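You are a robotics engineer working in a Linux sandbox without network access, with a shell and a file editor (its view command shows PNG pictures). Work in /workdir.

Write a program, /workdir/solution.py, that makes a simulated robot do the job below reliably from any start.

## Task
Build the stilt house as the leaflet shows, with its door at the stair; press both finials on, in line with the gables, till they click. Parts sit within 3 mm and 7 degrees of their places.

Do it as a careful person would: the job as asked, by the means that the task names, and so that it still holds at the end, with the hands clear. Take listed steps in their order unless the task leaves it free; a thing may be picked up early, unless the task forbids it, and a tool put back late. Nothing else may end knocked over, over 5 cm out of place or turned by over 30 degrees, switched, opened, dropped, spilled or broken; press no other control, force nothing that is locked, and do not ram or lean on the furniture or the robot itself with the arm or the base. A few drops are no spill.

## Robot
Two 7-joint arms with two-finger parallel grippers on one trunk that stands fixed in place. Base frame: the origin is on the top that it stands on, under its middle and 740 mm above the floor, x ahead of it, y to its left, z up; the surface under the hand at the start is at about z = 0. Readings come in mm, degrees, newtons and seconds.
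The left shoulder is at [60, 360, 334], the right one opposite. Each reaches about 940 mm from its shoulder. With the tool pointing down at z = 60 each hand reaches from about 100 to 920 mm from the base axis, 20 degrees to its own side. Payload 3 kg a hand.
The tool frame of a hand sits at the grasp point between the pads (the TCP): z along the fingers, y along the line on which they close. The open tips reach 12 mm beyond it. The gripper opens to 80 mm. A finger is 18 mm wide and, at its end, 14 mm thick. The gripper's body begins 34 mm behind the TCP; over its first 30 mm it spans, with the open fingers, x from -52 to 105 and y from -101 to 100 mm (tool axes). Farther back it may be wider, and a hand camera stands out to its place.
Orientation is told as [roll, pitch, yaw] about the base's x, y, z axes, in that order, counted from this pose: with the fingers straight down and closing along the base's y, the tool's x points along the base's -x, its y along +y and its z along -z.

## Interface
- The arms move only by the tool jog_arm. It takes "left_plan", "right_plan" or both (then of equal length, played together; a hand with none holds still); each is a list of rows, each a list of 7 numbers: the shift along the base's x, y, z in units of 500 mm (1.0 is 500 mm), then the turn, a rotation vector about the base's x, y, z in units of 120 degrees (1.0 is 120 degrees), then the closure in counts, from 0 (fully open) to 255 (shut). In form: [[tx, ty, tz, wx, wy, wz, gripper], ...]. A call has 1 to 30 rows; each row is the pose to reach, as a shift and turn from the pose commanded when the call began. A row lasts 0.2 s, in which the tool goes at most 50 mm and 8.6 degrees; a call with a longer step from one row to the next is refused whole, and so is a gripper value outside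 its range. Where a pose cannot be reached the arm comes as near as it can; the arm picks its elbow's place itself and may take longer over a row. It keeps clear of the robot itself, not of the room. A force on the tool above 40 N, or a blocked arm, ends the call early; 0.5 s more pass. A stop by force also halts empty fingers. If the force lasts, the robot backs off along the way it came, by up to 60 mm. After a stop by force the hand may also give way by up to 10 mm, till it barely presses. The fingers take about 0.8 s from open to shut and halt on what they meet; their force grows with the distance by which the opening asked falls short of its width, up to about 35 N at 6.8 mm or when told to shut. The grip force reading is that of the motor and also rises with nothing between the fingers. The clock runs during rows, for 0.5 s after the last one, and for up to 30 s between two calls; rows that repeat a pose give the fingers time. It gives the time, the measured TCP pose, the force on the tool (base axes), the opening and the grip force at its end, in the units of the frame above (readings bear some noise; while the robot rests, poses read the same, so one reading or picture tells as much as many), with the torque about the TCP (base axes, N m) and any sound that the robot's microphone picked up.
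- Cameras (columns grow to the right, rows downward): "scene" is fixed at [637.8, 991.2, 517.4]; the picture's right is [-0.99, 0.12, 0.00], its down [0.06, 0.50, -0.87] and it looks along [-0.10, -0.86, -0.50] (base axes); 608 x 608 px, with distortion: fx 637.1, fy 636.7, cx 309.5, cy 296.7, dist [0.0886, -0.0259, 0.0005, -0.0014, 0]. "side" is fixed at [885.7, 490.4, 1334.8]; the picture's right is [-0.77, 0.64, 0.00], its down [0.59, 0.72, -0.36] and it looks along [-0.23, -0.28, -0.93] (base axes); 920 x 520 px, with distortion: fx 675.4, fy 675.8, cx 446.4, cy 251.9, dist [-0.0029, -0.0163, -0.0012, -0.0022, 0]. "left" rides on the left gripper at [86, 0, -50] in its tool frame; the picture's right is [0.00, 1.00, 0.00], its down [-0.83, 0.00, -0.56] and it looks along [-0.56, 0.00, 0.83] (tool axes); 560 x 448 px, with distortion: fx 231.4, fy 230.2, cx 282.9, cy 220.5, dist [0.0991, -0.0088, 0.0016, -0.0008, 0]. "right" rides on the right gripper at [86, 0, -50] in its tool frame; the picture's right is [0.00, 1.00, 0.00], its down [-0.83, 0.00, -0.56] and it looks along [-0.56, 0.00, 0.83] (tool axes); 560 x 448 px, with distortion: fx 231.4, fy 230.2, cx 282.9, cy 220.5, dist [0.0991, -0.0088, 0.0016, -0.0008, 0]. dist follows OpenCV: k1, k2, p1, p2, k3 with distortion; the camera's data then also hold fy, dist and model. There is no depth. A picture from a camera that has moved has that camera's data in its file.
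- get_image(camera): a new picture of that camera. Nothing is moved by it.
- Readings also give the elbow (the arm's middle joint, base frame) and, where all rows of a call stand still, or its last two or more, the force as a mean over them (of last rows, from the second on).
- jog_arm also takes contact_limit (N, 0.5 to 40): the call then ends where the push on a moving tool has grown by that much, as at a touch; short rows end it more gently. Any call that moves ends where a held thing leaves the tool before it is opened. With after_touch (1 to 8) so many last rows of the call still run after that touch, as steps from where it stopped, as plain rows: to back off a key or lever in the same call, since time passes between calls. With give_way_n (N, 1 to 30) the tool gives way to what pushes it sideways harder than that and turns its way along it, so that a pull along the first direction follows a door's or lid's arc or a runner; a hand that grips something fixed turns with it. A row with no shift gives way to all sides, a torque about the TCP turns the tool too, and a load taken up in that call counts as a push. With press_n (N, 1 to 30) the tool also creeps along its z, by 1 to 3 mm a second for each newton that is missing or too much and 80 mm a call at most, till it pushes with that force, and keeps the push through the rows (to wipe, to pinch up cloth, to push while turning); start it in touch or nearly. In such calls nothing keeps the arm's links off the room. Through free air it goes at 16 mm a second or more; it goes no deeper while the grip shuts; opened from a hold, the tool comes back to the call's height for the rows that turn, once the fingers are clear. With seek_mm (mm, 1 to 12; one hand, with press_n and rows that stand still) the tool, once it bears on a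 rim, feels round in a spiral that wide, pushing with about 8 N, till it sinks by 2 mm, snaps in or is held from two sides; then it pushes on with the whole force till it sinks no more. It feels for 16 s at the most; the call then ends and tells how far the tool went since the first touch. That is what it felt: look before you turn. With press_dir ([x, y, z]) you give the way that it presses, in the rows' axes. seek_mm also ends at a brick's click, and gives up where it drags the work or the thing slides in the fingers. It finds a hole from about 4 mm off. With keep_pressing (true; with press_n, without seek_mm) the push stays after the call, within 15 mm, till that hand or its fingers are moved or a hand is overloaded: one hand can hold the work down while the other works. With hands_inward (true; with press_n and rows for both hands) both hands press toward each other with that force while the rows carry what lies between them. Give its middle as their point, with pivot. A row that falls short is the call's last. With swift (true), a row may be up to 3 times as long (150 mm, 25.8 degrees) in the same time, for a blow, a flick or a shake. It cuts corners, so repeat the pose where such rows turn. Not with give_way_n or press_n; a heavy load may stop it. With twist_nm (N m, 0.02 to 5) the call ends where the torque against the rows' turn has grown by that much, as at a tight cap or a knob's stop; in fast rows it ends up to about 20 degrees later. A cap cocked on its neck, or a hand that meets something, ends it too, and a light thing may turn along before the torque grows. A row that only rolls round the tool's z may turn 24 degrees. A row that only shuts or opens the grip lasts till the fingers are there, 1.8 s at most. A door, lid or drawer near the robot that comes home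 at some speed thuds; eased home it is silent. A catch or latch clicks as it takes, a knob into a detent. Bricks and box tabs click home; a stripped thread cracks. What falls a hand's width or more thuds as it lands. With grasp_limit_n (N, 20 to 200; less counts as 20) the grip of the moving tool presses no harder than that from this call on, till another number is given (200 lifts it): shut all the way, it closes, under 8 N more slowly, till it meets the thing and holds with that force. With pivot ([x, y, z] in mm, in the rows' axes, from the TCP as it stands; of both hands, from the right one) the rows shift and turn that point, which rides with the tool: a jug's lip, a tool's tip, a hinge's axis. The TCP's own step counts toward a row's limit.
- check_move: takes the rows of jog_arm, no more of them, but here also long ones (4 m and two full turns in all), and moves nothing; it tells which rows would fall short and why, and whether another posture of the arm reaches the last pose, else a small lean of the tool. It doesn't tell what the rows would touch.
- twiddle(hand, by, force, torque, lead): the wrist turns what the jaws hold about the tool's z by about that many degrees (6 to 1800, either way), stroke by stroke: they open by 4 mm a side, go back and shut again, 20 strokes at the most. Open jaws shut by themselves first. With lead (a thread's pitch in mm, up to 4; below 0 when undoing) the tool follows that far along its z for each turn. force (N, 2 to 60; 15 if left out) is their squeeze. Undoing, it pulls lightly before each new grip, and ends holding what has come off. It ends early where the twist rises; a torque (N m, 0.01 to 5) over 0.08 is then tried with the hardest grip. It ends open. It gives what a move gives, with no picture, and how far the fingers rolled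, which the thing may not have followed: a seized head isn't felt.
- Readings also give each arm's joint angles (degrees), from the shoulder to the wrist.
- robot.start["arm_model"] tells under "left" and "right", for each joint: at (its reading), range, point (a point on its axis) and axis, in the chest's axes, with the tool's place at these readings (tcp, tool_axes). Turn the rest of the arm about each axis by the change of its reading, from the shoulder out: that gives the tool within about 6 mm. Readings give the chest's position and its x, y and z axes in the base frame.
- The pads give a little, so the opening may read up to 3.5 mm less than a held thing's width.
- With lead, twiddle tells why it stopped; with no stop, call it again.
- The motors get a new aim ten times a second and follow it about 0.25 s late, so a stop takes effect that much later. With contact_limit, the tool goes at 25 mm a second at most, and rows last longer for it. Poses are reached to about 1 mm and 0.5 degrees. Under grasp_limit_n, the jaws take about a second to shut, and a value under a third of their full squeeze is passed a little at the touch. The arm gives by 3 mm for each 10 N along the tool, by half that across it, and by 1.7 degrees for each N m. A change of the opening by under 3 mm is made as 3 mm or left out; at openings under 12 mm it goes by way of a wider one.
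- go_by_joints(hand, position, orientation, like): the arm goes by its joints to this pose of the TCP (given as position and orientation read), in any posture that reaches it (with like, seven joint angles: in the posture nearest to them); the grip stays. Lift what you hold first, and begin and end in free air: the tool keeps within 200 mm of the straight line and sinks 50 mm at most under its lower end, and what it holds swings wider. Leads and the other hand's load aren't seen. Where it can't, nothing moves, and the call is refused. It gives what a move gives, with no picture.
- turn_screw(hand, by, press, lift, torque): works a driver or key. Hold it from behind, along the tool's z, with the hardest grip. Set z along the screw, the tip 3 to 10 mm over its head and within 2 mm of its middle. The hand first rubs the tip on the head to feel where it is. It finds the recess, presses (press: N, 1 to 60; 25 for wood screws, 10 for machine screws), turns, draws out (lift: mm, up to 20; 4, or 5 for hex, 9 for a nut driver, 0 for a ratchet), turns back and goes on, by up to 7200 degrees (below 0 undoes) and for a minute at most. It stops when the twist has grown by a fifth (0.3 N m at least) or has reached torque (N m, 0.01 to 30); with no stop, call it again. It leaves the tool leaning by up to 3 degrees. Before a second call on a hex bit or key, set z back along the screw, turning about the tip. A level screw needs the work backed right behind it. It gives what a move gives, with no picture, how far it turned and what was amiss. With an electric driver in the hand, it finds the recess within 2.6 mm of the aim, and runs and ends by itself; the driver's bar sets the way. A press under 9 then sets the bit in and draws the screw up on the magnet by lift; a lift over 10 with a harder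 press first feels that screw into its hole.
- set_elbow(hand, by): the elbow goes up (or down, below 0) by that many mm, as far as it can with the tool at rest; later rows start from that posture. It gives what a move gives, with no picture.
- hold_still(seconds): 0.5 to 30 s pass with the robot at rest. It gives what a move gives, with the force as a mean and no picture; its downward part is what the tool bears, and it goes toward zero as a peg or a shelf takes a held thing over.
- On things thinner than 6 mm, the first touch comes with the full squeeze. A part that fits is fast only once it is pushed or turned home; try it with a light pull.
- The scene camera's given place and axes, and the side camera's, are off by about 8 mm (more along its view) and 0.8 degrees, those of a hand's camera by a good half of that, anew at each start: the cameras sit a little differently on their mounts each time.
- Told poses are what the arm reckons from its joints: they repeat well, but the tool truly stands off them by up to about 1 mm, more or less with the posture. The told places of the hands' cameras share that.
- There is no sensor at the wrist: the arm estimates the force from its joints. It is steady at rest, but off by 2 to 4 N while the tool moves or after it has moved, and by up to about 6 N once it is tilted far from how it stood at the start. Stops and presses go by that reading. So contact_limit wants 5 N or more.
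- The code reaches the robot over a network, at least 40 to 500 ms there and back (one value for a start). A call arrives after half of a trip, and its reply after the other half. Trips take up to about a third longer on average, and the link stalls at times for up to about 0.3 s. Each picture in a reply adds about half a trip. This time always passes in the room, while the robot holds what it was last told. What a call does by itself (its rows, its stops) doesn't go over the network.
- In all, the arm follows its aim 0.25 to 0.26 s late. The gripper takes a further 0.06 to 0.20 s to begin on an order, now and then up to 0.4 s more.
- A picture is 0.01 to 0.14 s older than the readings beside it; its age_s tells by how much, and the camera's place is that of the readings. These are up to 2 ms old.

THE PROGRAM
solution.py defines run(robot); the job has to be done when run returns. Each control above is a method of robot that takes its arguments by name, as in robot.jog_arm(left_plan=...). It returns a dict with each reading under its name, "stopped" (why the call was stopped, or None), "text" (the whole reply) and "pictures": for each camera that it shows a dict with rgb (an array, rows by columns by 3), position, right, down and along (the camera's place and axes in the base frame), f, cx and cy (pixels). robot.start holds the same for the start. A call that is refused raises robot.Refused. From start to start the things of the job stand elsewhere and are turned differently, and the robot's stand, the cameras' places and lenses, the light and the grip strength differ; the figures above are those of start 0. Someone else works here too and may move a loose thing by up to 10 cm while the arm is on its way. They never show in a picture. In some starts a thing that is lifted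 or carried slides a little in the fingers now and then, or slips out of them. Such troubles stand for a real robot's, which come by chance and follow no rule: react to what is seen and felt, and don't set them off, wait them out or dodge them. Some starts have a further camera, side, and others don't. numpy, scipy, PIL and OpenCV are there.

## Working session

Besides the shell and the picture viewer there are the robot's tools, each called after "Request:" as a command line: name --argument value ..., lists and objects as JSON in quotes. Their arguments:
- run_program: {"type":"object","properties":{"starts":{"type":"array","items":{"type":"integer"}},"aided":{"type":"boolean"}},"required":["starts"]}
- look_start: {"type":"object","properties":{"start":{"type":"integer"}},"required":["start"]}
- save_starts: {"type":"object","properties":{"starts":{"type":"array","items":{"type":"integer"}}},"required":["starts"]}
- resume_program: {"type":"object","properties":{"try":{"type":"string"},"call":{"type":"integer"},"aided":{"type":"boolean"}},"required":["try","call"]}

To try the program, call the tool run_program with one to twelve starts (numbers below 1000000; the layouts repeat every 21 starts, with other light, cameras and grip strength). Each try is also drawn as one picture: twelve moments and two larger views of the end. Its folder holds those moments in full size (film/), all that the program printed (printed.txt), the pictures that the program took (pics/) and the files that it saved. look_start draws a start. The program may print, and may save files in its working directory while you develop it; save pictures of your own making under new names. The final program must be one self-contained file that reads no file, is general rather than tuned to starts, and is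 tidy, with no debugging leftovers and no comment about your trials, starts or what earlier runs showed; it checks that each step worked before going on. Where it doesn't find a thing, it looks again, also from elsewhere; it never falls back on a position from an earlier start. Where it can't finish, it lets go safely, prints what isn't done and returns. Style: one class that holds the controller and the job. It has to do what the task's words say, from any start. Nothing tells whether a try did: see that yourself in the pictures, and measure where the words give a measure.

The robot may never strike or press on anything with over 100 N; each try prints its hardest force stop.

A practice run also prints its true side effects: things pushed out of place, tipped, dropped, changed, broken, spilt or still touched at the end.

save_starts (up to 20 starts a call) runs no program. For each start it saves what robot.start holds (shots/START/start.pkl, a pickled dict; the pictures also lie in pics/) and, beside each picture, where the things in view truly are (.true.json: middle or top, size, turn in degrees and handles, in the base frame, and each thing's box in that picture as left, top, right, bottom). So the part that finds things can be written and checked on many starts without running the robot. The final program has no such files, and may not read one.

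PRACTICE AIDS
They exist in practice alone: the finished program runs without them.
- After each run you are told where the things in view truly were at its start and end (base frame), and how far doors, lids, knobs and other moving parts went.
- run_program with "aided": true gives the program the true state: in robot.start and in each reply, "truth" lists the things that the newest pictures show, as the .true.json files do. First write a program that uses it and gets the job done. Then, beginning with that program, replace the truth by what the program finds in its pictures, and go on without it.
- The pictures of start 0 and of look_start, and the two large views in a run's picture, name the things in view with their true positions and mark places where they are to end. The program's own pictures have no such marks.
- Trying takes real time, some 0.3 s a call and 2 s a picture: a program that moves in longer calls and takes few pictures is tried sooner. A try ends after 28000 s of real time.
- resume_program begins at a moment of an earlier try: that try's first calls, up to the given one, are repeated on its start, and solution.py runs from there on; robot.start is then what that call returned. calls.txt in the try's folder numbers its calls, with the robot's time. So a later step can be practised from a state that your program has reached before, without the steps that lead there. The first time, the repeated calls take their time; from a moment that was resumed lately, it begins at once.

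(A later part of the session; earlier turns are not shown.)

```bash
cd /workdir; for s in 248 251; do echo == $s; grep -n -E "DROP|FOUND|GRIP|Trying|Not done|stopped|END" runs/057_start$s/log.txt | cut -c1-190 | tail -n 32; done; ls runs/057_start248 | head -30
```

```text
== 248
103:  FOUND gable [ 39.3  -6.9 128.3] out -29
111:  FOUND window wall [-20.8  25.4 109.1] out -50
129:  FOUND gable [-77.5 -20.   90.1] out 6
134:  GRIP finial plain g6 w16.0 True 15.7
140:  GRIP jar plain g8 w29.0 True 27.0
142:   [383] jog_arm stopped=stopped in row 9 (left hand): the force on the tool changed by as much as was asked; the commanded pose now lies on the row's line, as far along as th
147:  GRIP roof plain g6 w16.0 True 16.0
149:   [400] jog_arm stopped=stopped in row 9 (left hand): the force on the tool changed by as much as was asked; the commanded pose now lies on the row's line, as far along as th
154:  GRIP finial plain g6 w16.0 True 15.7
156:   [413] jog_arm stopped=stopped in row 9 (left hand): the force on the tool changed by as much as was asked; the commanded pose now lies on the row's line, as far along as th
160:Trying again: the window wall cannot be gripped.
163:  FOUND window wall [-21.   25.3 108.4] out -50
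170:   [434] jog_arm stopped=stopped in row 11 (left hand): the force on the tool changed by as much as was asked; the commanded pose now lies on the row's line, as far along as t
172:Trying again: the window wall had to be drawn out.
179:  FOUND window wall [-22.   23.6 107.8] out -49
184:   [453] jog_arm stopped=stopped in row 10 (left hand): the force on the tool changed by as much as was asked; the commanded pose now lies on the row's line, as far along as t
185:  GRIP window wall plain g107 w50.0 False 56.0
187:Trying again: the window wall is not felt where it was seen.
190:  FOUND window wall [-20.7  21.7 108.8] out -50
196:  FOUND gable [ 37.6 -13.  127.3] out -23
200:  FOUND gable [-76.4 -21.9  84.2] out 5
204:Trying again: the window wall cannot be gripped.
207:  FOUND window wall [-20.7  21.7 108.3] out -50
211:Trying again: the window wall cannot be gripped.
214:  FOUND window wall [-20.7  21.8 108.3] out -50
221:   [524] jog_arm stopped=stopped in row 10 (left hand): the force on the tool changed by as much as was asked; the commanded pose now lies on the row's line, as far along as t
223:Trying again: the window wall had to be drawn out.
242:  FOUND window wall [-20.1  22.1 109.9] out -51
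249:   [568] jog_arm stopped=stopped in row 9 (left hand): the force on the tool changed by as much as was asked; the commanded pose now lies on the row's line, as far along as th
251:Trying again: the window wall had to be drawn out.
270:Not done, since the window wall is not found again. Not in place: window wall, gable, gable, jar, stair, roof, finial, finial.
271:END clock 1410 cpu 506 real 1689 calls 609
== 251
102:  GRIP gable plain g0 w5.0 True 5.0
110:  GRIP gable plain g0 w5.0 True 5.0
118:  GRIP jar plain g8 w29.0 True 27.3
119:DROP injected at [475.   96.4  84.3] out 12
121:Trying again: the jar was dropped for a test.
126:  FOUND jar [-24.  118.7  14.4] out 37
131:  GRIP jar plain g8 w29.0 True 27.3
132:   [378] jog_arm stopped=stopped in row 14 (right hand): the held thing left the tool; the commanded pose is now the measured one heard: thud
134:Trying again: the jar has left the fingers.
141:  FOUND jar [-284.3  -29.3   13.9] out 213
146:  GRIP jar plain g8 w29.0 True 27.3
150:  GRIP jar plain g29 w29.0 True 27.3
159:Trying again: the stair is not where it was.
163:  FOUND stair [510.8 -34.2  28.7] out 440
168:  GRIP stair plain g6 w32.0 True 31.5
169:DROP injected at [459.4  19.9 102.1] out 19
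171:Trying again: the stair was dropped for a test.
177:  FOUND stair [-105.2  173.1    9.9] out 91
182:  GRIP stair plain g42 w32.0 True 31.9
186:  GRIP stair plain g6 w32.0 True 31.5
189:   [519] jog_arm stopped=stopped in row 8 (left hand): the force on the tool changed by as much as was asked; the commanded pose now lies on the row's line, as far along as th
191:Trying again: the stair has slid too far in the fingers.
194:   [530] jog_arm stopped=stopped in row 9 (left hand): the force on the tool changed by as much as was asked; the commanded pose now lies on the row's line, as far along as th
199:  GRIP stair plain g6 w32.0 True 31.5
208:  GRIP roof plain g0 w16.0 True 16.0
216:  GRIP finial plain g13 w16.0 True 15.5
217:DROP injected at [583.6  13.   76.9] out 4
219:Trying again: the finial was dropped for a test.
224:  FOUND finial [-114.8  -88.4   17. ] out 52
233:  FOUND roof [-10.2 -10.1  69.4] out -26
245:Not done, since the window wall is not found again. Not in place: window wall, roof, finial, finial.
246:END clock 1382 cpu 229 real 1510 calls 661
calls.txt
cp_107.pkl
cp_132.pkl
cp_157.pkl
cp_182.pkl
cp_204.pkl
cp_227.pkl
cp_250.pkl
cp_265.pkl
cp_349.pkl
cp_39.pkl
cp_415.pkl
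cp_428.pkl
cp_435.pkl
cp_448.pkl
cp_454.pkl
cp_493.pkl
cp_506.pkl
cp_519.pkl
cp_525.pkl
cp_563.pkl
cp_569.pkl
cp_609.pkl
cp_63.pkl
cp_84.pkl
film
film.png
log.txt
pics
printed.txt
```

```bash
cd /workdir; sed -n 76,104p runs/057_start248/log.txt | cut -c1-200; echo; sed -n 208,234p runs/057_start251/log.txt | cut -c1-200
```

```text
 [244] load m0.77/0.83 s1 [ 0.  -0.2  0.4] [0.1 0.3 0.2] base [ 0.  -0.1  0. ] [-0.  -0.1  0. ] vis [106, 248]
 lower 0.4 F [ 0.4 -1.   2.1] off [0.2 0.6 0.4]
 [250] seat m0.82 [-0.   0.3  0.4] [-0.  -0.2  0.4]
== jar 9 @call 250 t=476
 plan left c32 w29 lean 20/20 open 49/45
 [255] confirm m0.65 [ 0.3 -0.5 -0.3] [-0. -0.  0.]
  GRIP jar plain g8 w29.0 True 27.4
DROP injected at [552.5 131.2  52.9] out 8
 [265] MISS jar by lose m0.65 at [552.5 131.2  52.9] 
Trying again: the jar was dropped for a test.
   find level=True 0.27 (array([463., 188.,  17.]), [-0.0, 0.0, 1.0])
   find level=False 0.65 (array([462., 190.,  13.]), [-0.65, -0.72, 0.25])
  [274] best place jar m0.65 views 3 [461.6 189.6  13.2] [-0.65, -0.72, 0.25]
  [279] best place jar m0.62 views 5 [461.9 189.5  13.5] [-0.65, -0.71, 0.26]
  FOUND jar [181.6 -60.6  14.7] out 111
  check boar 0.52/1915 gabl 0.08/824 stil 0.20/24 roof 0.73/1440 fini 0.70/523
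 [279] MISS gable by check_things m0.16 at [557.4  75.6 116.5] 
   find level=True 0.30 (array([699.,  62.,  59.]), [-0.0, -0.0, 1.0])
   find level=False 0.34 (array([676.,  89.,  54.]), [-0.25, 0.52, 0.82])
  [286] best place gable m0.34 views 3 [675.9  88.5  54.4] [-0.25, 0.52, 0.82]
   find level=True 0.31 (array([683.,  57.,  59.]), [-0.0, 0.0, 1.0])
   find level=False 0.34 (array([687.,  68.,  58.]), [0.22, 0.21, 0.95])
  [290] best place gable m0.34 views 5 [687.   67.8  57.8] [0.22, 0.21, 0.95]
   find level=True 0.29 (array([679.,  61.,  58.]), [-0.0, -0.0, 1.0])
   find level=False 0.74 (array([585., 100., 127.]), [0.34, 0.45, 0.83])
  [298] best place gable m0.74 views 6 [585.1  99.6 127.5] [0.34, 0.45, 0.83]
  [303] best place gable m0.74 views 5 [585.   99.6 127.6] [0.35, 0.45, 0.83]
  FOUND gable [ 39.3  -6.9 128.3] out -29
  check wind 0.03/2085 door 0.01/1824 gabl 0.09/1585 stil 0.03/45 stil 0.33/87 stil 0.14/69 floo 0.14/1993

  GRIP roof plain g0 w16.0 True 16.0
 [577] load m0.74/0.77 s1 [ 0.  -0.7 -0.5] [-0.  -0.1 -0.2] base [-0.1  0.1 -0.4] [ 0. -0. -0.] vis [460, 245]
 [580] load m0.74/0.76 s0 [0.  0.  0.1] [-0.  0.  0.] base [-0.2 -0.2  0.1] [ 0.  0. -0.] vis [462, 308]
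 lower 0.7 F [-0.2 -0.3  1.8] off [-0.1 -0.   0.7]
 [586] seat m0.84 [-0.1  0.   0.2] [-0.1  0.1 -0. ]
== finial 12 @call 586 t=1212
 plan left c92 w16 lean 40/50 open 36/32
 [592] confirm m0.83 [-0.2  0.2  0. ] [-0.   0.  -0.1]
  GRIP finial plain g13 w16.0 True 15.5
DROP injected at [583.6  13.   76.9] out 4
 [601] MISS finial by lose m0.83 at [583.6  13.   76.9] 
Trying again: the finial was dropped for a test.
   find level=True 0.38 (array([625., -44.,   8.]), [-0.2, -0.98, -0.0])
   find level=False 0.69 (array([626., -34.,  17.]), [-0.01, 0.01, 1.0])
  [610] best place finial m0.69 views 3 [626.2 -34.2  17.1] [-0.01, 0.01, 1.0]
  [620] best place finial m0.66 views 5 [625.5 -34.3  17.1] [-0.02, 0.0, 1.0]
  FOUND finial [-114.8  -88.4   17. ] out 52
  check stil 0.06/11 roof 0.10/1128 floo 0.10/432 stil 0.18/20 gabl 0.18/99 door 0.06/66 stai 0.48/684 boar 0.56/1328
 [620] MISS roof by check_things m0.19 at [534.8  98.5 151.3] 
   find level=True 0.27 (array([562.,  93., 151.]), [-0.0, -0.0, 1.0])
   find level=False 0.42 (array([526.,  88.,  52.]), [0.89, -0.18, -0.42])
  [630] best place roof m0.42 views 3 [526.5  87.6  52.4] [0.89, -0.18, -0.42]
   find level=True 0.37 (array([526.,  82.,  52.]), [0.89, -0.18, -0.42])
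   find level=False 0.45 (array([566.,  82.,  69.]), [-0.81, 0.15, -0.57])
  [635] best place roof m0.45 views 4 [566.   82.2  69.5] [-0.81, 0.15, -0.57]
  FOUND roof [-10.2 -10.1  69.4] out -26
  check stil 0.00/13 stil 0.00/5 gabl 0.02/757 jar 0.34/18 wind 0.04/1266
```

```bash
cd /workdir/dev; cat > t38.py <<'E'
"""how near the carried part's middle came to the house on the test's deposit move"""
import sys,re; sys.path.insert(0,'/workdir/dev')
from rp import *
def scan(name,lo,hi,mid):
    run,R,SN=records(name); cps=sorted(int(re.search(r'cp_(\d+)',f).group(1)) for f in glob.glob(run+'/cp_*.pkl')); c=max(x for x in cps if x<=lo)
    b=from_cp(f'{run}/cp_{c}.pkl'); H=[t for t in b.things if t.seat]; P=[]
    for a in b.arms.values(): a.load=None
    for n in range(c,hi+1):
        name,kw,rep=R[n]
        if name=='get_image': continue
        if n>=lo and name=='jog_arm' and kw.get('contact_limit')==12:
            h=[k for k in kw if 'plan' in k][0][:-5]; a=b.arms[h]; P+=[a.tool]+[b.moved(a.tool,np.array(r[:3])*500,np.array(r[3:6])*120) for r in kw[h+'_plan']]
        b.note_readings(rep)
    m=b.carry(inv(P[-1]),np.array(mid)); Q=np.array([b.carry(p,m) for x in zip(P,P[1:]) for p in b.line(*x,2)])
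    for t in H:
        d=cdist(Q,b.points(t)).min(1)
        if d.min()<20: print(' ',t.kind,'%.1f'%d.min(),'at',Q[d.argmin()].round())
from scipy.spatial.distance import cdist
scan('057_start248',256,265,(552.5,131.2,52.9)); print(); scan('057_start251',593,601,(583.6,13,76.9))
E
python t38.py
```

```text
  floor 9.9 at [552. 131.  67.]

  roof 13.2 at [589.   9. 102.]
  floor 16.4 at [584.  13.  77.]
```

```bash
cd /workdir/dev; cat > e.py <<'E'
from ed import *
sub('p8','''        way, least = self.follow(stance, self.line(tool, top)), self.TRAVEL_GAP - 2 * bool(arm.load)
        if (way and min(self.link_gap(each, things) for each in [stance] + way) >= least
                and self.has_porch(way[-1], things)):
''','''        way, grace = self.follow(stance, self.line(tool, top)), 2 * bool(arm.load)
        passing = self.way_over(tool, (10, 30, min(70, rise), rise), (6, 6, 6))
        if (way and all(self.hand_gap(each, opening, things, 4) > 3 - grace for each in passing)
                and min(self.link_gap(each, things) for each in [stance] + way) >= self.TRAVEL_GAP - grace
                and self.has_porch(way[-1], things)):
''')
sub('p8','''        """An arm's stances at a part with this pose and clear above it, or None if it has none."""''',
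'''        """An arm's stances at a part with this pose and clear above it, or None if it has none.

        The hand's way between them is checked in small steps, for the eaves and the floor are thin.
        """''')
E
PYTHONPATH=. python e.py; cp /tmp/ff.out /tmp/ff_old.out; ./build.sh final; timeout 570 ./ff.sh > /tmp/ff.out; grep -c FAIL /tmp/ff.out; wc -l /tmp/ff.out; diff <(sort -n /tmp/ff_old.out | cut -d' ' -f1,3-) <(sort -n /tmp/ff.out | cut -d' ' -f1,3-) | cut -c1-330 | head -20
```

```text
0
21 /tmp/ff.out
```

```bash
cd /workdir; diff -r src /tmp/src_056; grep -c FAIL /tmp/ff.out; wc -l /tmp/ff.out /tmp/ff_old.out; sort -n /tmp/ff.out | cut -c1-24 | tr '\n' ';'; echo; cmp solution.py <(cat $(ls src/p*.py | LC_ALL=C sort)) && echo "solution.py is the final build"; pgrep -af fake.py
```

```text
diff -r src/p8_plan.py /tmp/src_056/p8_plan.py
129,132c129
<         """An arm's stances at a part with this pose and clear above it, or None if it has none.
< 
<         The hand's way between them is checked in small steps, for the eaves and the floor are thin.
<         """
---
>         """An arm's stances at a part with this pose and clear above it, or None if it has none."""
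142,145c139,140
<         way, grace = self.follow(stance, self.line(tool, top)), 2 * bool(arm.load)
<         passing = self.way_over(tool, (10, 30, min(70, rise), rise), (6, 6, 6))
<         if (way and all(self.hand_gap(each, opening, things, 4) > 3 - grace for each in passing)
<                 and min(self.link_gap(each, things) for each in [stance] + way) >= self.TRAVEL_GAP - grace
---
>         way, least = self.follow(stance, self.line(tool, top)), self.TRAVEL_GAP - 2 * bool(arm.load)
>         if (way and min(self.link_gap(each, things) for each in [stance] + way) >= least
0
  21 /tmp/ff.out
  21 /tmp/ff_old.out
  42 total
0 43s 588s r21 p5 door r;1 44s 630s r30 p7 door r;2 29s 523s r19 p2 door r;3 37s 585s r25 p6 wind l;4 39s 590s r28 p3 wind l;5 36s 558s r23 p3 door r;6 32s 542s r24 p3 door r;7 43s 632s r27 p8 wind l;8 42s 619s r29 p5 door r;9 37s 577s r22 p7 door r;10 56s 693s r27 p7 wind ;11 45s 622s r24 p3 wind ;12 46s 639s r29 p6 door ;13 47s 606s r24 p5 door ;14 34s 580s r23 p4 wind ;15 41s 594s r25 p6 wind ;16 39s 616s r26 p2 door ;17 42s 590s r27 p3 door ;18 54s 631s r23 p5 wind ;19 53s 637s r22 p8 wind ;20 32s 601s r24 p7 door ;
solution.py is the final build
```

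```bash
cd /workdir/dev; export OMP_NUM_THREADS=1 OPENBLAS_NUM_THREADS=1; cp -r /workdir/src /tmp/src_058; N=6 KIND=finial timeout 560 python t35.py /tmp/x_fin.pkl
```

```text
-30 -10 9 / 21 rough 9 weak 2
-10 0 20 / 31 rough 20 weak 5
0 10 22 / 27 rough 21 weak 7
10 60 46 / 47 rough 40 weak 0
cpu 4.9 12.615173101425171
```

```bash
cd /workdir; dev/build.sh final; awk 'length>110' solution.py | wc -l; grep -n -E "open\(|pickle|truth|import os|exec\(|harness" solution.py; wc -l solution.py; python -m pyflakes solution.py 2>&1 | head; cp solution.py /tmp/final_058.py
```

```text
0
2655 solution.py
python3.13: No module named pyflakes
```

Request:
run_program --starts '[252,253,254,255,256,257,258,259,260,261,262,263]'

```text
start 252: the program ran to its end; ended at 890 s after 430 calls; force stops 0; side effects: none; picture: runs/058_start252/film.png
truly, at the start (base frame, mm): garden board middle [557.0, 97.0, 9.0], turned -162.0 degrees; stilt middle [592.0, -245.0, 42.0], turned 90.0 degrees; stilt middle [544.0, -245.0, 42.0], turned 90.0 degrees; stilt middle [496.0, -245.0, 42.0], turned 90.0 degrees; stilt middle [448.0, -245.0, 42.0], turned 90.0 degrees; house floor middle [618.0, 347.0, 18.0], turned 59.0 degrees; window wall middle [558.0, -110.0, 37.0], turned 90.0 degrees; door wall middle [613.0, -110.0, 37.0], turned 90.0 degrees; gable middle [503.0, -110.0, 58.0], turned 90.0 degrees; gable middle [448.0, -110.0, 58.0], turned 90.0 degrees; tiled stair middle [703.0, 481.0, 29.0], turned 53.0 degrees; model jar middle [622.0, 570.0, 17.0], turned -62.0 degrees; house roof middle [447.0, 314.0, 45.0], turned 90.0 degrees; crossed finial middle [426.0, 436.0, 8.0], turned -115.0 degrees; crossed finial middle [316.0, 353.0, 8.0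], turned 172.0 degrees; leaflet middle [224.0, 53.0, 133.0], turned 102.0 degrees
truly, at the end (base frame, mm): garden board middle [557.0, 97.0, 9.0], turned -162.0 degrees; stilt middle [613.0, 69.0, 42.0], turned 108.0 degrees; stilt middle [530.0, 41.0, 42.0], turned 108.0 degrees; stilt middle [600.0, 109.0, 42.0], turned 18.0 degrees; stilt middle [516.0, 81.0, 42.0], turned 18.0 degrees; house floor middle [565.0, 76.0, 84.0], turned 18.0 degrees; window wall middle [576.0, 42.0, 95.0], turned 18.0 degrees; door wall middle [554.0, 109.0, 95.0], turned 18.0 degrees; gable middle [621.0, 94.0, 116.0], turned 108.0 degrees; gable middle [508.0, 57.0, 116.0], turned 108.0 degrees; tiled stair middle [540.0, 148.0, 42.0], turned -162.0 degrees; model jar middle [493.0, 141.0, 30.0], turned -99.0 degrees; house roof middle [566.0, 76.0, 151.0], turned 18.0 degrees; crossed finial middle [620.0, 94.0, 205.0], turned 19.0 degrees; crossed finial middle [512.0, 58.0, 205.0], turned -162.0 degrees

start 253: the program ran to its end; ended at 822 s after 429 calls; force stops 0; side effects: none; picture: runs/058_start253/film.png
truly, at the start (base frame, mm): garden board middle [519.0, 75.0, 9.0], turned -91.0 degrees; stilt middle [592.0, -245.0, 42.0], turned 90.0 degrees; stilt middle [544.0, -245.0, 42.0], turned 90.0 degrees; stilt middle [496.0, -245.0, 42.0], turned 90.0 degrees; stilt middle [448.0, -245.0, 42.0], turned 90.0 degrees; house floor middle [644.0, 276.0, 18.0], turned -1.0 degrees; window wall middle [558.0, -110.0, 37.0], turned 90.0 degrees; door wall middle [613.0, -110.0, 37.0], turned 90.0 degrees; gable middle [503.0, -110.0, 58.0], turned 90.0 degrees; gable middle [448.0, -110.0, 58.0], turned 90.0 degrees; tiled stair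 middle [445.0, 569.0, 29.0], turned 52.0 degrees; model jar middle [323.0, 386.0, 17.0], turned -50.0 degrees; house roof middle [464.0, 355.0, 45.0], turned 79.0 degrees; crossed finial middle [638.0, 508.0, 8.0], turned 103.0 degrees; crossed finial middle [324.0, 461.0, 8.0], turned -37.0 degrees
truly, at the end (base frame, mm): garden board middle [518.0, 76.0, 9.0], turned -91.0 degrees; stilt middle [563.0, 119.0, 41.0], turned 89.0 degrees; stilt middle [562.0, 31.0, 42.0], turned 89.0 degrees; stilt middle [521.0, 120.0, 42.0], turned -91.0 degrees; stilt middle [520.0, 32.0, 42.0], turned 89.0 degrees; house floor middle [541.0, 76.0, 84.0], turned -91.0 degrees; window wall middle [576.0, 75.0, 95.0], turned 89.0 degrees; door wall middle [505.0, 76.0, 95.0], turned 89.0 degrees; gable middle [542.0, 135.0, 116.0], turned 180.0 degrees; gable middle [540.0, 17.0, 116.0], turned -1.0 degrees; tiled stair middle [464.0, 77.0, 42.0], turned -91.0 degrees; model jar middle [456.0, 30.0, 30.0], turned 9.0 degrees; house roof middle [541.0, 76.0, 151.0], turned -91.0 degrees; crossed finial middle [542.0, 133.0, 205.0], turned 90.0 degrees; crossed finial middle [540.0, 19.0, 205.0], turned -91.0 degrees

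start 254: the program ran to its end; ended at 733 s after 405 calls; force stops 0; side effects: none; picture: runs/058_start254/film.png
truly, at the start (base frame, mm): garden board middle [596.0, 83.0, 9.0], turned -177.0 degrees; stilt middle [592.0, -245.0, 42.0], turned 90.0 degrees; stilt middle [544.0, -245.0, 42.0], turned 90.0 degrees; stilt middle [496.0, -245.0, 42.0], turned 90.0 degrees; stilt middle [448.0, -245.0, 42.0], turned 90.0 degrees; house floor middle [454.0, 576.0, 18.0], turned -166.0 degrees; window wall middle [558.0, -110.0, 37.0], turned 90.0 degrees; door wall middle [613.0, -110.0, 37.0], turned 90.0 degrees; gable middle [503.0, -110.0, 58.0], turned 90.0 degrees; gable middle [448.0, -110.0, 58.0], turned 90.0 degrees; tiled stair middle [681.0, 505.0, 29.0], turned -171.0 degrees; model jar middle [328.0, 324.0, 17.0], turned -153.0 degrees; house roof middle [488.0, 315.0, 45.0], turned -12.0 degrees; crossed finial middle [683.0, 262.0, 8.0], turned 32.0 degrees; crossed finial middle [659.0, 414.0, 8.0], turned -72.0 degrees; leaflet middle [213.0, 33.0, 133.0], turned 94.0 degrees
truly, at the end (base frame, mm): garden board middle [596.0, 83.0, 9.0], turned -177.0 degrees; stilt middle [642.0, 41.0, 41.0], turned 93.0 degrees; stilt middle [554.0, 37.0, 42.0], turned 93.0 degrees; stilt middle [641.0, 84.0, 42.0], turned -177.0 degrees; stilt middle [552.0, 80.0, 42.0], turned -178.0 degrees; house floor middle [598.0, 61.0, 84.0], turned -177.0 degrees; window wall middle [600.0, 25.0, 95.0], turned 3.0 degrees; door wall middle [596.0, 96.0, 95.0], turned 3.0 degrees; gable middle [657.0, 63.0, 116.0], turned 93.0 degrees; gable middle [538.0, 57.0, 116.0], turned 93.0 degrees; tiled stair middle [594.0, 137.0, 42.0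], turned -177.0 degrees; model jar middle [546.0, 144.0, 30.0], turned -143.0 degrees; house roof middle [597.0, 60.0, 151.0], turned 3.0 degrees; crossed finial middle [654.0, 63.0, 205.0], turned 3.0 degrees; crossed finial middle [540.0, 57.0, 205.0], turned -178.0 degrees

start 255: the program ran to its end; ended at 892 s after 478 calls; force stops 0; side effects: none; picture: runs/058_start255/film.png
truly, at the start (base frame, mm): garden board middle [603.0, 128.0, 9.0], turned 84.0 degrees; stilt middle [592.0, -195.0, 42.0], turned 90.0 degrees; stilt middle [544.0, -195.0, 42.0], turned 90.0 degrees; stilt middle [496.0, -195.0, 42.0], turned 90.0 degrees; stilt middle [448.0, -195.0, 42.0], turned 90.0 degrees; house floor middle [551.0, 334.0, 18.0], turned -14.0 degrees; window wall middle [558.0, -60.0, 37.0], turned 90.0 degrees; door wall middle [613.0, -60.0, 37.0], turned 90.0 degrees; gable middle [503.0, -60.0, 58.0], turned 90.0 degrees; gable middle [448.0, -60.0, 58.0], turned 90.0 degrees; tiled stair middle [382.0, 311.0, 29.0], turned 20.0 degrees; model jar middle [481.0, 495.0, 17.0], turned -77.0 degrees; house roof middle [630.0, 564.0, 45.0], turned -63.0 degrees; crossed finial middle [366.0, 497.0, 8.0], turned -11.0 degrees; crossed finial middle [382.0, 195.0, 8.0], turned -4.0 degrees; leaflet middle [220.0, 58.0, 133.0], turned 83.0 degrees
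truly, at the end (base frame, mm): garden board middle [604.0, 129.0, 9.0], turned 84.0 degrees; stilt middle [555.0, 90.0, 42.0], turned -96.0 degrees; stilt middle [565.0, 178.0, 41.0], turned -97.0 degrees; stilt middle [607.0, 173.0, 42.0], turned -96.0 degrees; stilt middle [597.0, 86.0, 41.0], turned -96.0 degrees; house floor middle [581.0, 132.0, 84.0], turned -96.0 degrees; window wall middle [546.0, 135.0, 95.0], turned 84.0 degrees; door wall middle [616.0, 128.0, 95.0], turned 84.0 degrees; gable middle [575.0, 72.0, 116.0], turned 174.0 degrees; gable middle [587.0, 191.0, 116.0], turned 174.0 degrees; tiled stair middle [656.0, 123.0, 42.0], turned 84.0 degrees; model jar middle [671.0, 169.0, 30.0], turned 103.0 degrees; house roof middle [581.0, 132.0, 151.0], turned -96.0 degrees; crossed finial middle [587.0, 189.0, 205.0], turned 85.0 degrees; crossed finial middle [575.0, 75.0, 205.0], turned -95.0 degrees
Trying again: the stilt has turned in the fingers.
Trying again: the stilt may have been laid down askew.

start 256: the program ran to its end; ended at 805 s after 425 calls; force stops 0; side effects: none; picture: runs/058_start256/film.png
truly, at the start (base frame, mm): garden board middle [577.0, 110.0, 9.0], turned -11.0 degrees; stilt middle [592.0, -245.0, 42.0], turned 90.0 degrees; stilt middle [544.0, -245.0, 42.0], turned 90.0 degrees; stilt middle [496.0, -245.0, 42.0], turned 90.0 degrees; stilt middle [448.0, -245.0, 42.0], turned 90.0 degrees; house floor middle [610.0, 331.0, 18.0], turned 85.0 degrees; window wall middle [558.0, -110.0, 37.0], turned 90.0 degrees; door wall middle [613.0, -110.0, 37.0], turned 90.0 degrees; gable middle [503.0, -110.0, 58.0], turned 90.0 degrees; gable middle [448.0, -110.0, 58.0], turned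 90.0 degrees; tiled stair middle [572.0, 469.0, 29.0], turned -18.0 degrees; model jar middle [709.0, 332.0, 17.0], turned -131.0 degrees; house roof middle [410.0, 343.0, 45.0], turned 175.0 degrees; crossed finial middle [701.0, 388.0, 8.0], turned 153.0 degrees; crossed finial middle [513.0, 588.0, 8.0], turned -95.0 degrees
truly, at the end (base frame, mm): garden board middle [578.0, 110.0, 9.0], turned -11.0 degrees; stilt middle [543.0, 162.0, 42.0], turned -101.0 degrees; stilt middle [629.0, 145.0, 42.0], turned 79.0 degrees; stilt middle [535.0, 121.0, 42.0], turned 169.0 degrees; stilt middle [621.0, 104.0, 42.0], turned 169.0 degrees; house floor middle [582.0, 132.0, 84.0], turned -11.0 degrees; window wall middle [588.0, 167.0, 95.0], turned 169.0 degrees; door wall middle [575.0, 98.0, 95.0], turned 169.0 degrees; gable middle [523.0, 144.0, 116.0], turned -101.0 degrees; gable middle [640.0, 121.0, 116.0], turned -101.0 degrees; tiled stair middle [568.0, 57.0, 42.0], turned -11.0 degrees; model jar middle [612.0, 41.0, 30.0], turned -176.0 degrees; house roof middle [582.0, 132.0, 151.0], turned 169.0 degrees; crossed finial middle [526.0, 143.0, 205.0], turned 169.0 degrees; crossed finial middle [638.0, 121.0, 205.0], turned -11.0 degrees

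start 257: the program ran to its end; ended at 888 s after 444 calls; force stops 0; side effects: none; picture: runs/058_start257/film.png
truly, at the start (base frame, mm): garden board middle [531.0, 60.0, 9.0], turned 90.0 degrees; stilt middle [592.0, -245.0, 42.0], turned 90.0 degrees; stilt middle [544.0, -245.0, 42.0], turned 90.0 degrees; stilt middle [496.0, -245.0, 42.0], turned 90.0 degrees; stilt middle [448.0, -245.0, 42.0], turned 90.0 degrees; house floor middle [653.0, 346.0, 18.0], turned 79.0 degrees; window wall middle [558.0, -110.0, 37.0], turned 90.0 degrees; door wall middle [613.0, -110.0, 37.0], turned 90.0 degrees; gable middle [503.0, -110.0, 58.0], turned 90.0 degrees; gable middle [448.0, -110.0, 58.0], turned 90.0 degrees; tiled stair middle [500.0, 511.0, 29.0], turned -151.0 degrees; model jar middle [711.0, 218.0, 17.0], turned -113.0 degrees; house roof middle [455.0, 342.0, 45.0], turned -44.0 degrees; crossed finial middle [325.0, 384.0, 8.0], turned 99.0 degrees; crossed finial middle [631.0, 493.0, 8.0], turned -87.0 degrees; leaflet middle [198.0, 64.0, 133.0], turned 100.0 degrees
truly, at the end (base frame, mm): garden board middle [533.0, 61.0, 9.0], turned 90.0 degrees; stilt middle [488.0, 17.0, 42.0], turned 90.0 degrees; stilt middle [489.0, 105.0, 41.0], turned 90.0 degrees; stilt middle [531.0, 17.0, 41.0], turned 90.0 degrees; stilt middle [531.0, 105.0, 42.0], turned -90.0 degrees; house floor middle [509.0, 61.0, 84.0], turned -90.0 degrees; window wall middle [474.0, 62.0, 95.0], turned 90.0 degrees; door wall middle [545.0, 61.0, 95.0], turned 90.0 degrees; gable middle [510.0, 2.0, 116.0], turned 0.0 degrees; gable middle [510.0, 121.0, 116.0], turned -180.0 degrees; tiled stair middle [586.0, 61.0, 42.0], turned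 90.0 degrees; model jar middle [595.0, 108.0, 30.0], turned 172.0 degrees; house roof middle [510.0, 60.0, 151.0], turned -90.0 degrees; crossed finial middle [510.0, 117.0, 205.0], turned 90.0 degrees; crossed finial middle [510.0, 3.0, 205.0], turned -90.0 degrees
Trying again: the jar is not where it was.

start 258: the program ran to its end; ended at 1072 s after 483 calls; force stops 0; side effects: none; picture: runs/058_start258/film.png
truly, at the start (base frame, mm): garden board middle [586.0, 79.0, 9.0], turned -169.0 degrees; stilt middle [592.0, -245.0, 42.0], turned 90.0 degrees; stilt middle [544.0, -245.0, 42.0], turned 90.0 degrees; stilt middle [496.0, -245.0, 42.0], turned 90.0 degrees; stilt middle [448.0, -245.0, 42.0], turned 90.0 degrees; house floor middle [684.0, 516.0, 18.0], turned -82.0 degrees; window wall middle [558.0, -110.0, 37.0], turned 90.0 degrees; door wall middle [613.0, -110.0, 37.0], turned 90.0 degrees; gable middle [503.0, -110.0, 58.0], turned 90.0 degrees; gable middle [448.0, -110.0, 58.0], turned 90.0 degrees; tiled stair middle [528.0, 481.0, 29.0], turned -158.0 degrees; model jar middle [514.0, 418.0, 17.0], turned 89.0 degrees; house roof middle [464.0, 290.0, 45.0], turned -177.0 degrees; crossed finial middle [422.0, 17.0, 8.0], turned -169.0 degrees; crossed finial middle [611.0, 390.0, 8.0], turned -107.0 degrees
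truly, at the end (base frame, mm): garden board middle [586.0, 80.0, 9.0], turned -169.0 degrees; stilt middle [638.0, 46.0, 41.0], turned 101.0 degrees; stilt middle [551.0, 29.0, 42.0], turned 101.0 degrees; stilt middle [630.0, 87.0, 42.0], turned -170.0 degrees; stilt middle [543.0, 70.0, 42.0], turned -169.0 degrees; house floor middle [591.0, 58.0, 84.0], turned 11.0 degrees; window wall middle [598.0, 23.0, 95.0], turned 11.0 degrees; door wall middle [584.0, 92.0, 95.0], turned 11.0 degrees; gable middle [649.0, 70.0, 116.0], turned 101.0 degrees; gable middle [533.0, 46.0, 116.0], turned 101.0 degrees; tiled stair middle [575.0, 133.0, 42.0], turned -169.0 degrees; model jar middle [528.0, 133.0, 30.0], turned 122.0 degrees; house roof middle [591.0, 58.0, 151.0], turned -169.0 degrees; crossed finial middle [535.0, 46.0, 205.0], turned -169.0 degrees; crossed finial middle [647.0, 69.0, 205.0], turned 11.0 degrees

start 259: the program ran to its end; ended at 940 s after 462 calls; force stops 0; side effects: none; picture: runs/058_start259/film.png
truly, at the start (base frame, mm): garden board middle [494.0, 94.0, 9.0], turned 63.0 degrees; stilt middle [592.0, -245.0, 42.0], turned 90.0 degrees; stilt middle [544.0, -245.0, 42.0], turned 90.0 degrees; stilt middle [496.0, -245.0, 42.0], turned 90.0 degrees; stilt middle [448.0, -245.0, 42.0], turned 90.0 degrees; house floor middle [645.0, 379.0, 18.0], turned -86.0 degrees; window wall middle [558.0, -110.0, 37.0], turned 90.0 degrees; door wall middle [613.0, -110.0, 37.0], turned 90.0 degrees; gable middle [503.0, -110.0, 58.0], turned 90.0 degrees; gable middle [448.0, -110.0, 58.0], turned 90.0 degrees; tiled stair middle [635.0, 511.0, 29.0], turned -115.0 degrees; model jar middle [667.0, 185.0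, 17.0], turned -29.0 degrees; house roof middle [489.0, 322.0, 45.0], turned 92.0 degrees; crossed finial middle [511.0, 567.0, 8.0], turned -172.0 degrees; crossed finial middle [526.0, 475.0, 8.0], turned -149.0 degrees; leaflet middle [205.0, 83.0, 133.0], turned 91.0 degrees
truly, at the end (base frame, mm): garden board middle [496.0, 97.0, 9.0], turned 63.0 degrees; stilt middle [437.0, 78.0, 42.0], turned 63.0 degrees; stilt middle [478.0, 156.0, 41.0], turned 63.0 degrees; stilt middle [474.0, 58.0, 41.0], turned -117.0 degrees; stilt middle [515.0, 137.0, 42.0], turned -117.0 degrees; house floor middle [476.0, 107.0, 84.0], turned 63.0 degrees; window wall middle [445.0, 123.0, 95.0], turned 63.0 degrees; door wall middle [507.0, 91.0, 95.0], turned 63.0 degrees; gable middle [449.0, 55.0, 116.0], turned -28.0 degrees; gable middle [504.0, 160.0, 116.0], turned 152.0 degrees; tiled stair middle [543.0, 72.0, 42.0], turned 62.0 degrees; model jar middle [573.0, 109.0, 30.0], turned -173.0 degrees; house roof middle [476.0, 107.0, 151.0], turned -117.0 degrees; crossed finial middle [503.0, 158.0, 205.0], turned 63.0 degrees; crossed finial middle [450.0, 57.0, 205.0], turned -118.0 degrees
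Trying again: the stair is not where it was.

start 260: the program ran to its end; ended at 930 s after 441 calls; force stops 0; side effects: none; picture: runs/058_start260/film.png
truly, at the start (base frame, mm): garden board middle [581.0, 100.0, 9.0], turned -127.0 degrees; stilt middle [592.0, -245.0, 42.0], turned 90.0 degrees; stilt middle [544.0, -245.0, 42.0], turned 90.0 degrees; stilt middle [496.0, -245.0, 42.0], turned 90.0 degrees; stilt middle [448.0, -245.0, 42.0], turned 90.0 degrees; house floor middle [317.0, 461.0, 18.0], turned 9.0 degrees; window wall middle [558.0, -110.0, 37.0], turned 90.0 degrees; door wall middle [613.0, -110.0, 37.0], turned 90.0 degrees; gable middle [503.0, -110.0, 58.0], turned 90.0 degrees; gable middle [448.0, -110.0, 58.0], turned 90.0 degrees; tiled stair middle [514.0, 536.0, 29.0], turned -136.0 degrees; model jar middle [377.0, 145.0, 17.0], turned -135.0 degrees; house roof middle [445.0, 323.0, 45.0], turned -176.0 degrees; crossed finial middle [657.0, 489.0, 8.0], turned 13.0 degrees; crossed finial middle [279.0, 351.0, 8.0], turned 109.0 degrees
truly, at the end (base frame, mm): garden board middle [581.0, 100.0, 9.0], turned -127.0 degrees; stilt middle [643.0, 109.0, 41.0], turned 54.0 degrees; stilt middle [590.0, 39.0, 42.0], turned 54.0 degrees; stilt middle [610.0, 134.0, 42.0], turned 54.0 degrees; stilt middle [557.0, 64.0, 42.0], turned 53.0 degrees; house floor middle [600.0, 87.0, 84.0], turned 53.0 degrees; window wall middle [628.0, 66.0, 95.0], turned 53.0 degrees; door wall middle [572.0, 109.0, 95.0], turned 53.0 degrees; gable middle [636.0, 135.0, 116.0], turned 143.0 degrees; gable middle [564.0, 40.0, 116.0], turned -37.0 degrees; tiled stair middle [539.0, 132.0, 42.0], turned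 -127.0 degrees; model jar middle [504.0, 100.0, 30.0], turned -40.0 degrees; house roof middle [600.0, 88.0, 151.0], turned -127.0 degrees; crossed finial middle [635.0, 133.0, 205.0], turned 54.0 degrees; crossed finial middle [566.0, 42.0, 205.0], turned -128.0 degrees

start 261: the program ran to its end; ended at 827 s after 415 calls; force stops 0; side effects: none; picture: runs/058_start261/film.png
truly, at the start (base frame, mm): garden board middle [598.0, 88.0, 9.0], turned 96.0 degrees; stilt middle [592.0, -245.0, 42.0], turned 90.0 degrees; stilt middle [544.0, -245.0, 42.0], turned 90.0 degrees; stilt middle [496.0, -245.0, 42.0], turned 90.0 degrees; stilt middle [448.0, -245.0, 42.0], turned 90.0 degrees; house floor middle [610.0, 314.0, 18.0], turned 100.0 degrees; window wall middle [558.0, -110.0, 37.0], turned 90.0 degrees; door wall middle [613.0, -110.0, 37.0], turned 90.0 degrees; gable middle [503.0, -110.0, 58.0], turned 90.0 degrees; gable middle [448.0, -110.0, 58.0], turned 90.0 degrees; tiled stair middle [636.0, 434.0, 29.0], turned -66.0 degrees; model jar middle [432.0, 256.0, 17.0], turned -46.0 degrees; house roof middle [401.0, 414.0, 45.0], turned 176.0 degrees; crossed finial middle [558.0, 496.0, 8.0], turned -91.0 degrees; crossed finial middle [519.0, 399.0, 8.0], turned 92.0 degrees; leaflet middle [220.0, 77.0, 133.0], turned 77.0 degrees
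truly, at the end (base frame, mm): garden board middle [598.0, 88.0, 9.0], turned 96.0 degrees; stilt middle [559.0, 40.0, 41.0], turned 97.0 degrees; stilt middle [550.0, 128.0, 42.0], turned 96.0 degrees; stilt middle [601.0, 44.0, 42.0], turned -84.0 degrees; stilt middle [591.0, 132.0, 42.0], turned -84.0 degrees; house floor middle [576.0, 86.0, 84.0], turned 96.0 degrees; window wall middle [541.0, 82.0, 95.0], turned 96.0 degrees; door wall middle [611.0, 89.0, 95.0], turned 96.0 degrees; gable middle [582.0, 27.0, 116.0], turned 6.0 degrees; gable middle [570.0, 144.0, 116.0], turned -174.0 degrees; tiled stair middle [651.0, 94.0, 42.0], turned 96.0 degrees; model jar middle [655.0, 142.0, 30.0], turned -95.0 degrees; house roof middle [576.0, 85.0, 151.0], turned 96.0 degrees; crossed finial middle [582.0, 28.0, 205.0], turned 96.0 degrees; crossed finial middle [570.0, 141.0, 205.0], turned 97.0 degrees

start 262: the program ran to its end; ended at 934 s after 401 calls; force stops 0; side effects: none; picture: runs/058_start262/film.png
truly, at the start (base frame, mm): garden board middle [504.0, 81.0, 9.0], turned -6.0 degrees; stilt middle [542.0, -245.0, 42.0], turned 90.0 degrees; stilt middle [494.0, -245.0, 42.0], turned 90.0 degrees; stilt middle [446.0, -245.0, 42.0], turned 90.0 degrees; stilt middle [398.0, -245.0, 42.0], turned 90.0 degrees; house floor middle [618.0, 364.0, 18.0], turned -66.0 degrees; window wall middle [508.0, -110.0, 37.0], turned 90.0 degrees; door wall middle [563.0, -110.0, 37.0], turned 90.0 degrees; gable middle [453.0, -110.0, 58.0], turned 90.0 degrees; gable middle [398.0, -110.0, 58.0], turned 90.0 degrees; tiled stair middle [514.0, 526.0, 29.0], turned -100.0 degrees; model jar middle [304.0, 561.0, 17.0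], turned 26.0 degrees; house roof middle [436.0, 314.0, 45.0], turned 90.0 degrees; crossed finial middle [250.0, 318.0, 8.0], turned 12.0 degrees; crossed finial middle [339.0, 406.0, 8.0], turned 176.0 degrees; leaflet middle [230.0, 62.0, 133.0], turned 94.0 degrees
truly, at the end (base frame, mm): garden board middle [504.0, 81.0, 9.0], turned -6.0 degrees; stilt middle [465.0, 130.0, 42.0], turned 84.0 degrees; stilt middle [552.0, 120.0, 42.0], turned -96.0 degrees; stilt middle [460.0, 88.0, 42.0], turned -6.0 degrees; stilt middle [548.0, 79.0, 42.0], turned 174.0 degrees; house floor middle [507.0, 104.0, 84.0], turned -7.0 degrees; window wall middle [510.0, 139.0, 95.0], turned 173.0 degrees; door wall middle [503.0, 69.0, 95.0], turned -7.0 degrees; gable middle [448.0, 111.0, 116.0], turned 84.0 degrees; gable middle [566.0, 97.0, 116.0], turned 84.0 degrees; tiled stair middle [498.0, 28.0, 42.0], turned -6.0 degrees; model jar middle [543.0, 15.0, 30.0], turned -165.0 degrees; house roof middle [507.0, 104.0, 151.0], turned 173.0 degrees; crossed finial middle [250.0, 318.0, 8.0], turned 12.0 degrees; crossed finial middle [250.0, 399.0, 8.0], turned -180.0 degrees; leaflet middle [230.0, 62.0, 133.0], turned 94.0 degrees
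Trying again: the finial is not where it was.
Trying again: the left hand finds no way.
Trying again: the left hand finds no way.
Trying again: the left hand finds no way.
Trying again: the left hand finds no way.
Trying again: the left hand finds no way.
Trying again: the left hand finds no way.
Trying again: the left hand finds no way.
Trying again: the left hand finds no way.
Trying again: the left hand finds no way.
Trying again: the left hand finds no way.
Trying again: the left hand finds no way.
Trying again: the left hand finds no way.
Trying again: the left hand finds no way.
Trying again: the left hand finds no way.
Trying again: the left hand finds no way.
Trying again: the left hand finds no way.
Trying again: the left hand finds no way.
Trying again: the left hand finds no way.
Not done, since the left hand finds no way. Not in place: finial, finial.

start 263: the program ran to its end; ended at 904 s after 448 calls; force stops 0; side effects: none; picture: runs/058_start263/film.png
truly, at the start (base frame, mm): garden board middle [476.0, 80.0, 9.0], turned 4.0 degrees; stilt middle [592.0, -245.0, 42.0], turned 90.0 degrees; stilt middle [544.0, -245.0, 42.0], turned 90.0 degrees; stilt middle [496.0, -245.0, 42.0], turned 90.0 degrees; stilt middle [448.0, -245.0, 42.0], turned 90.0 degrees; house floor middle [665.0, 295.0, 18.0], turned 105.0 degrees; window wall middle [558.0, -110.0, 37.0], turned 90.0 degrees; door wall middle [613.0, -110.0, 37.0], turned 90.0 degrees; gable middle [503.0, -110.0, 58.0], turned 90.0 degrees; gable middle [448.0, -110.0, 58.0], turned 90.0 degrees; tiled stair middle [327.0, 483.0, 29.0], turned -99.0 degrees; model jar middle [527.0, 483.0, 17.0], turned 164.0 degrees; house roof middle [464.0, 323.0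, 45.0], turned 118.0 degrees; crossed finial middle [613.0, 546.0, 8.0], turned 166.0 degrees; crossed finial middle [498.0, 558.0, 8.0], turned 85.0 degrees; leaflet middle [260.0, 173.0, 133.0], turned 91.0 degrees
truly, at the end (base frame, mm): garden board middle [477.0, 82.0, 9.0], turned 4.0 degrees; stilt middle [430.0, 122.0, 41.0], turned -85.0 degrees; stilt middle [518.0, 129.0, 42.0], turned 94.0 degrees; stilt middle [433.0, 80.0, 42.0], turned -175.0 degrees; stilt middle [521.0, 87.0, 42.0], turned -176.0 degrees; house floor middle [475.0, 104.0, 84.0], turned -176.0 degrees; window wall middle [473.0, 140.0, 95.0], turned -176.0 degrees; door wall middle [477.0, 69.0, 95.0], turned 4.0 degrees; gable middle [415.0, 100.0, 116.0], turned 94.0 degrees; gable middle [534.0, 108.0, 116.0], turned 94.0 degrees; tiled stair middle [481.0, 28.0, 42.0], turned 4.0 degrees; model jar middle [529.0, 24.0, 30.0], turned -76.0 degrees; house roof middle [474.0, 104.0, 151.0], turned -176.0 degrees; crossed finial middle [418.0, 100.0, 205.0], turned 3.0 degrees; crossed finial middle [531.0, 108.0, 205.0], turned 4.0 degrees; leaflet middle [260.0, 173.0, 133.0], turned 91.0 degrees
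```

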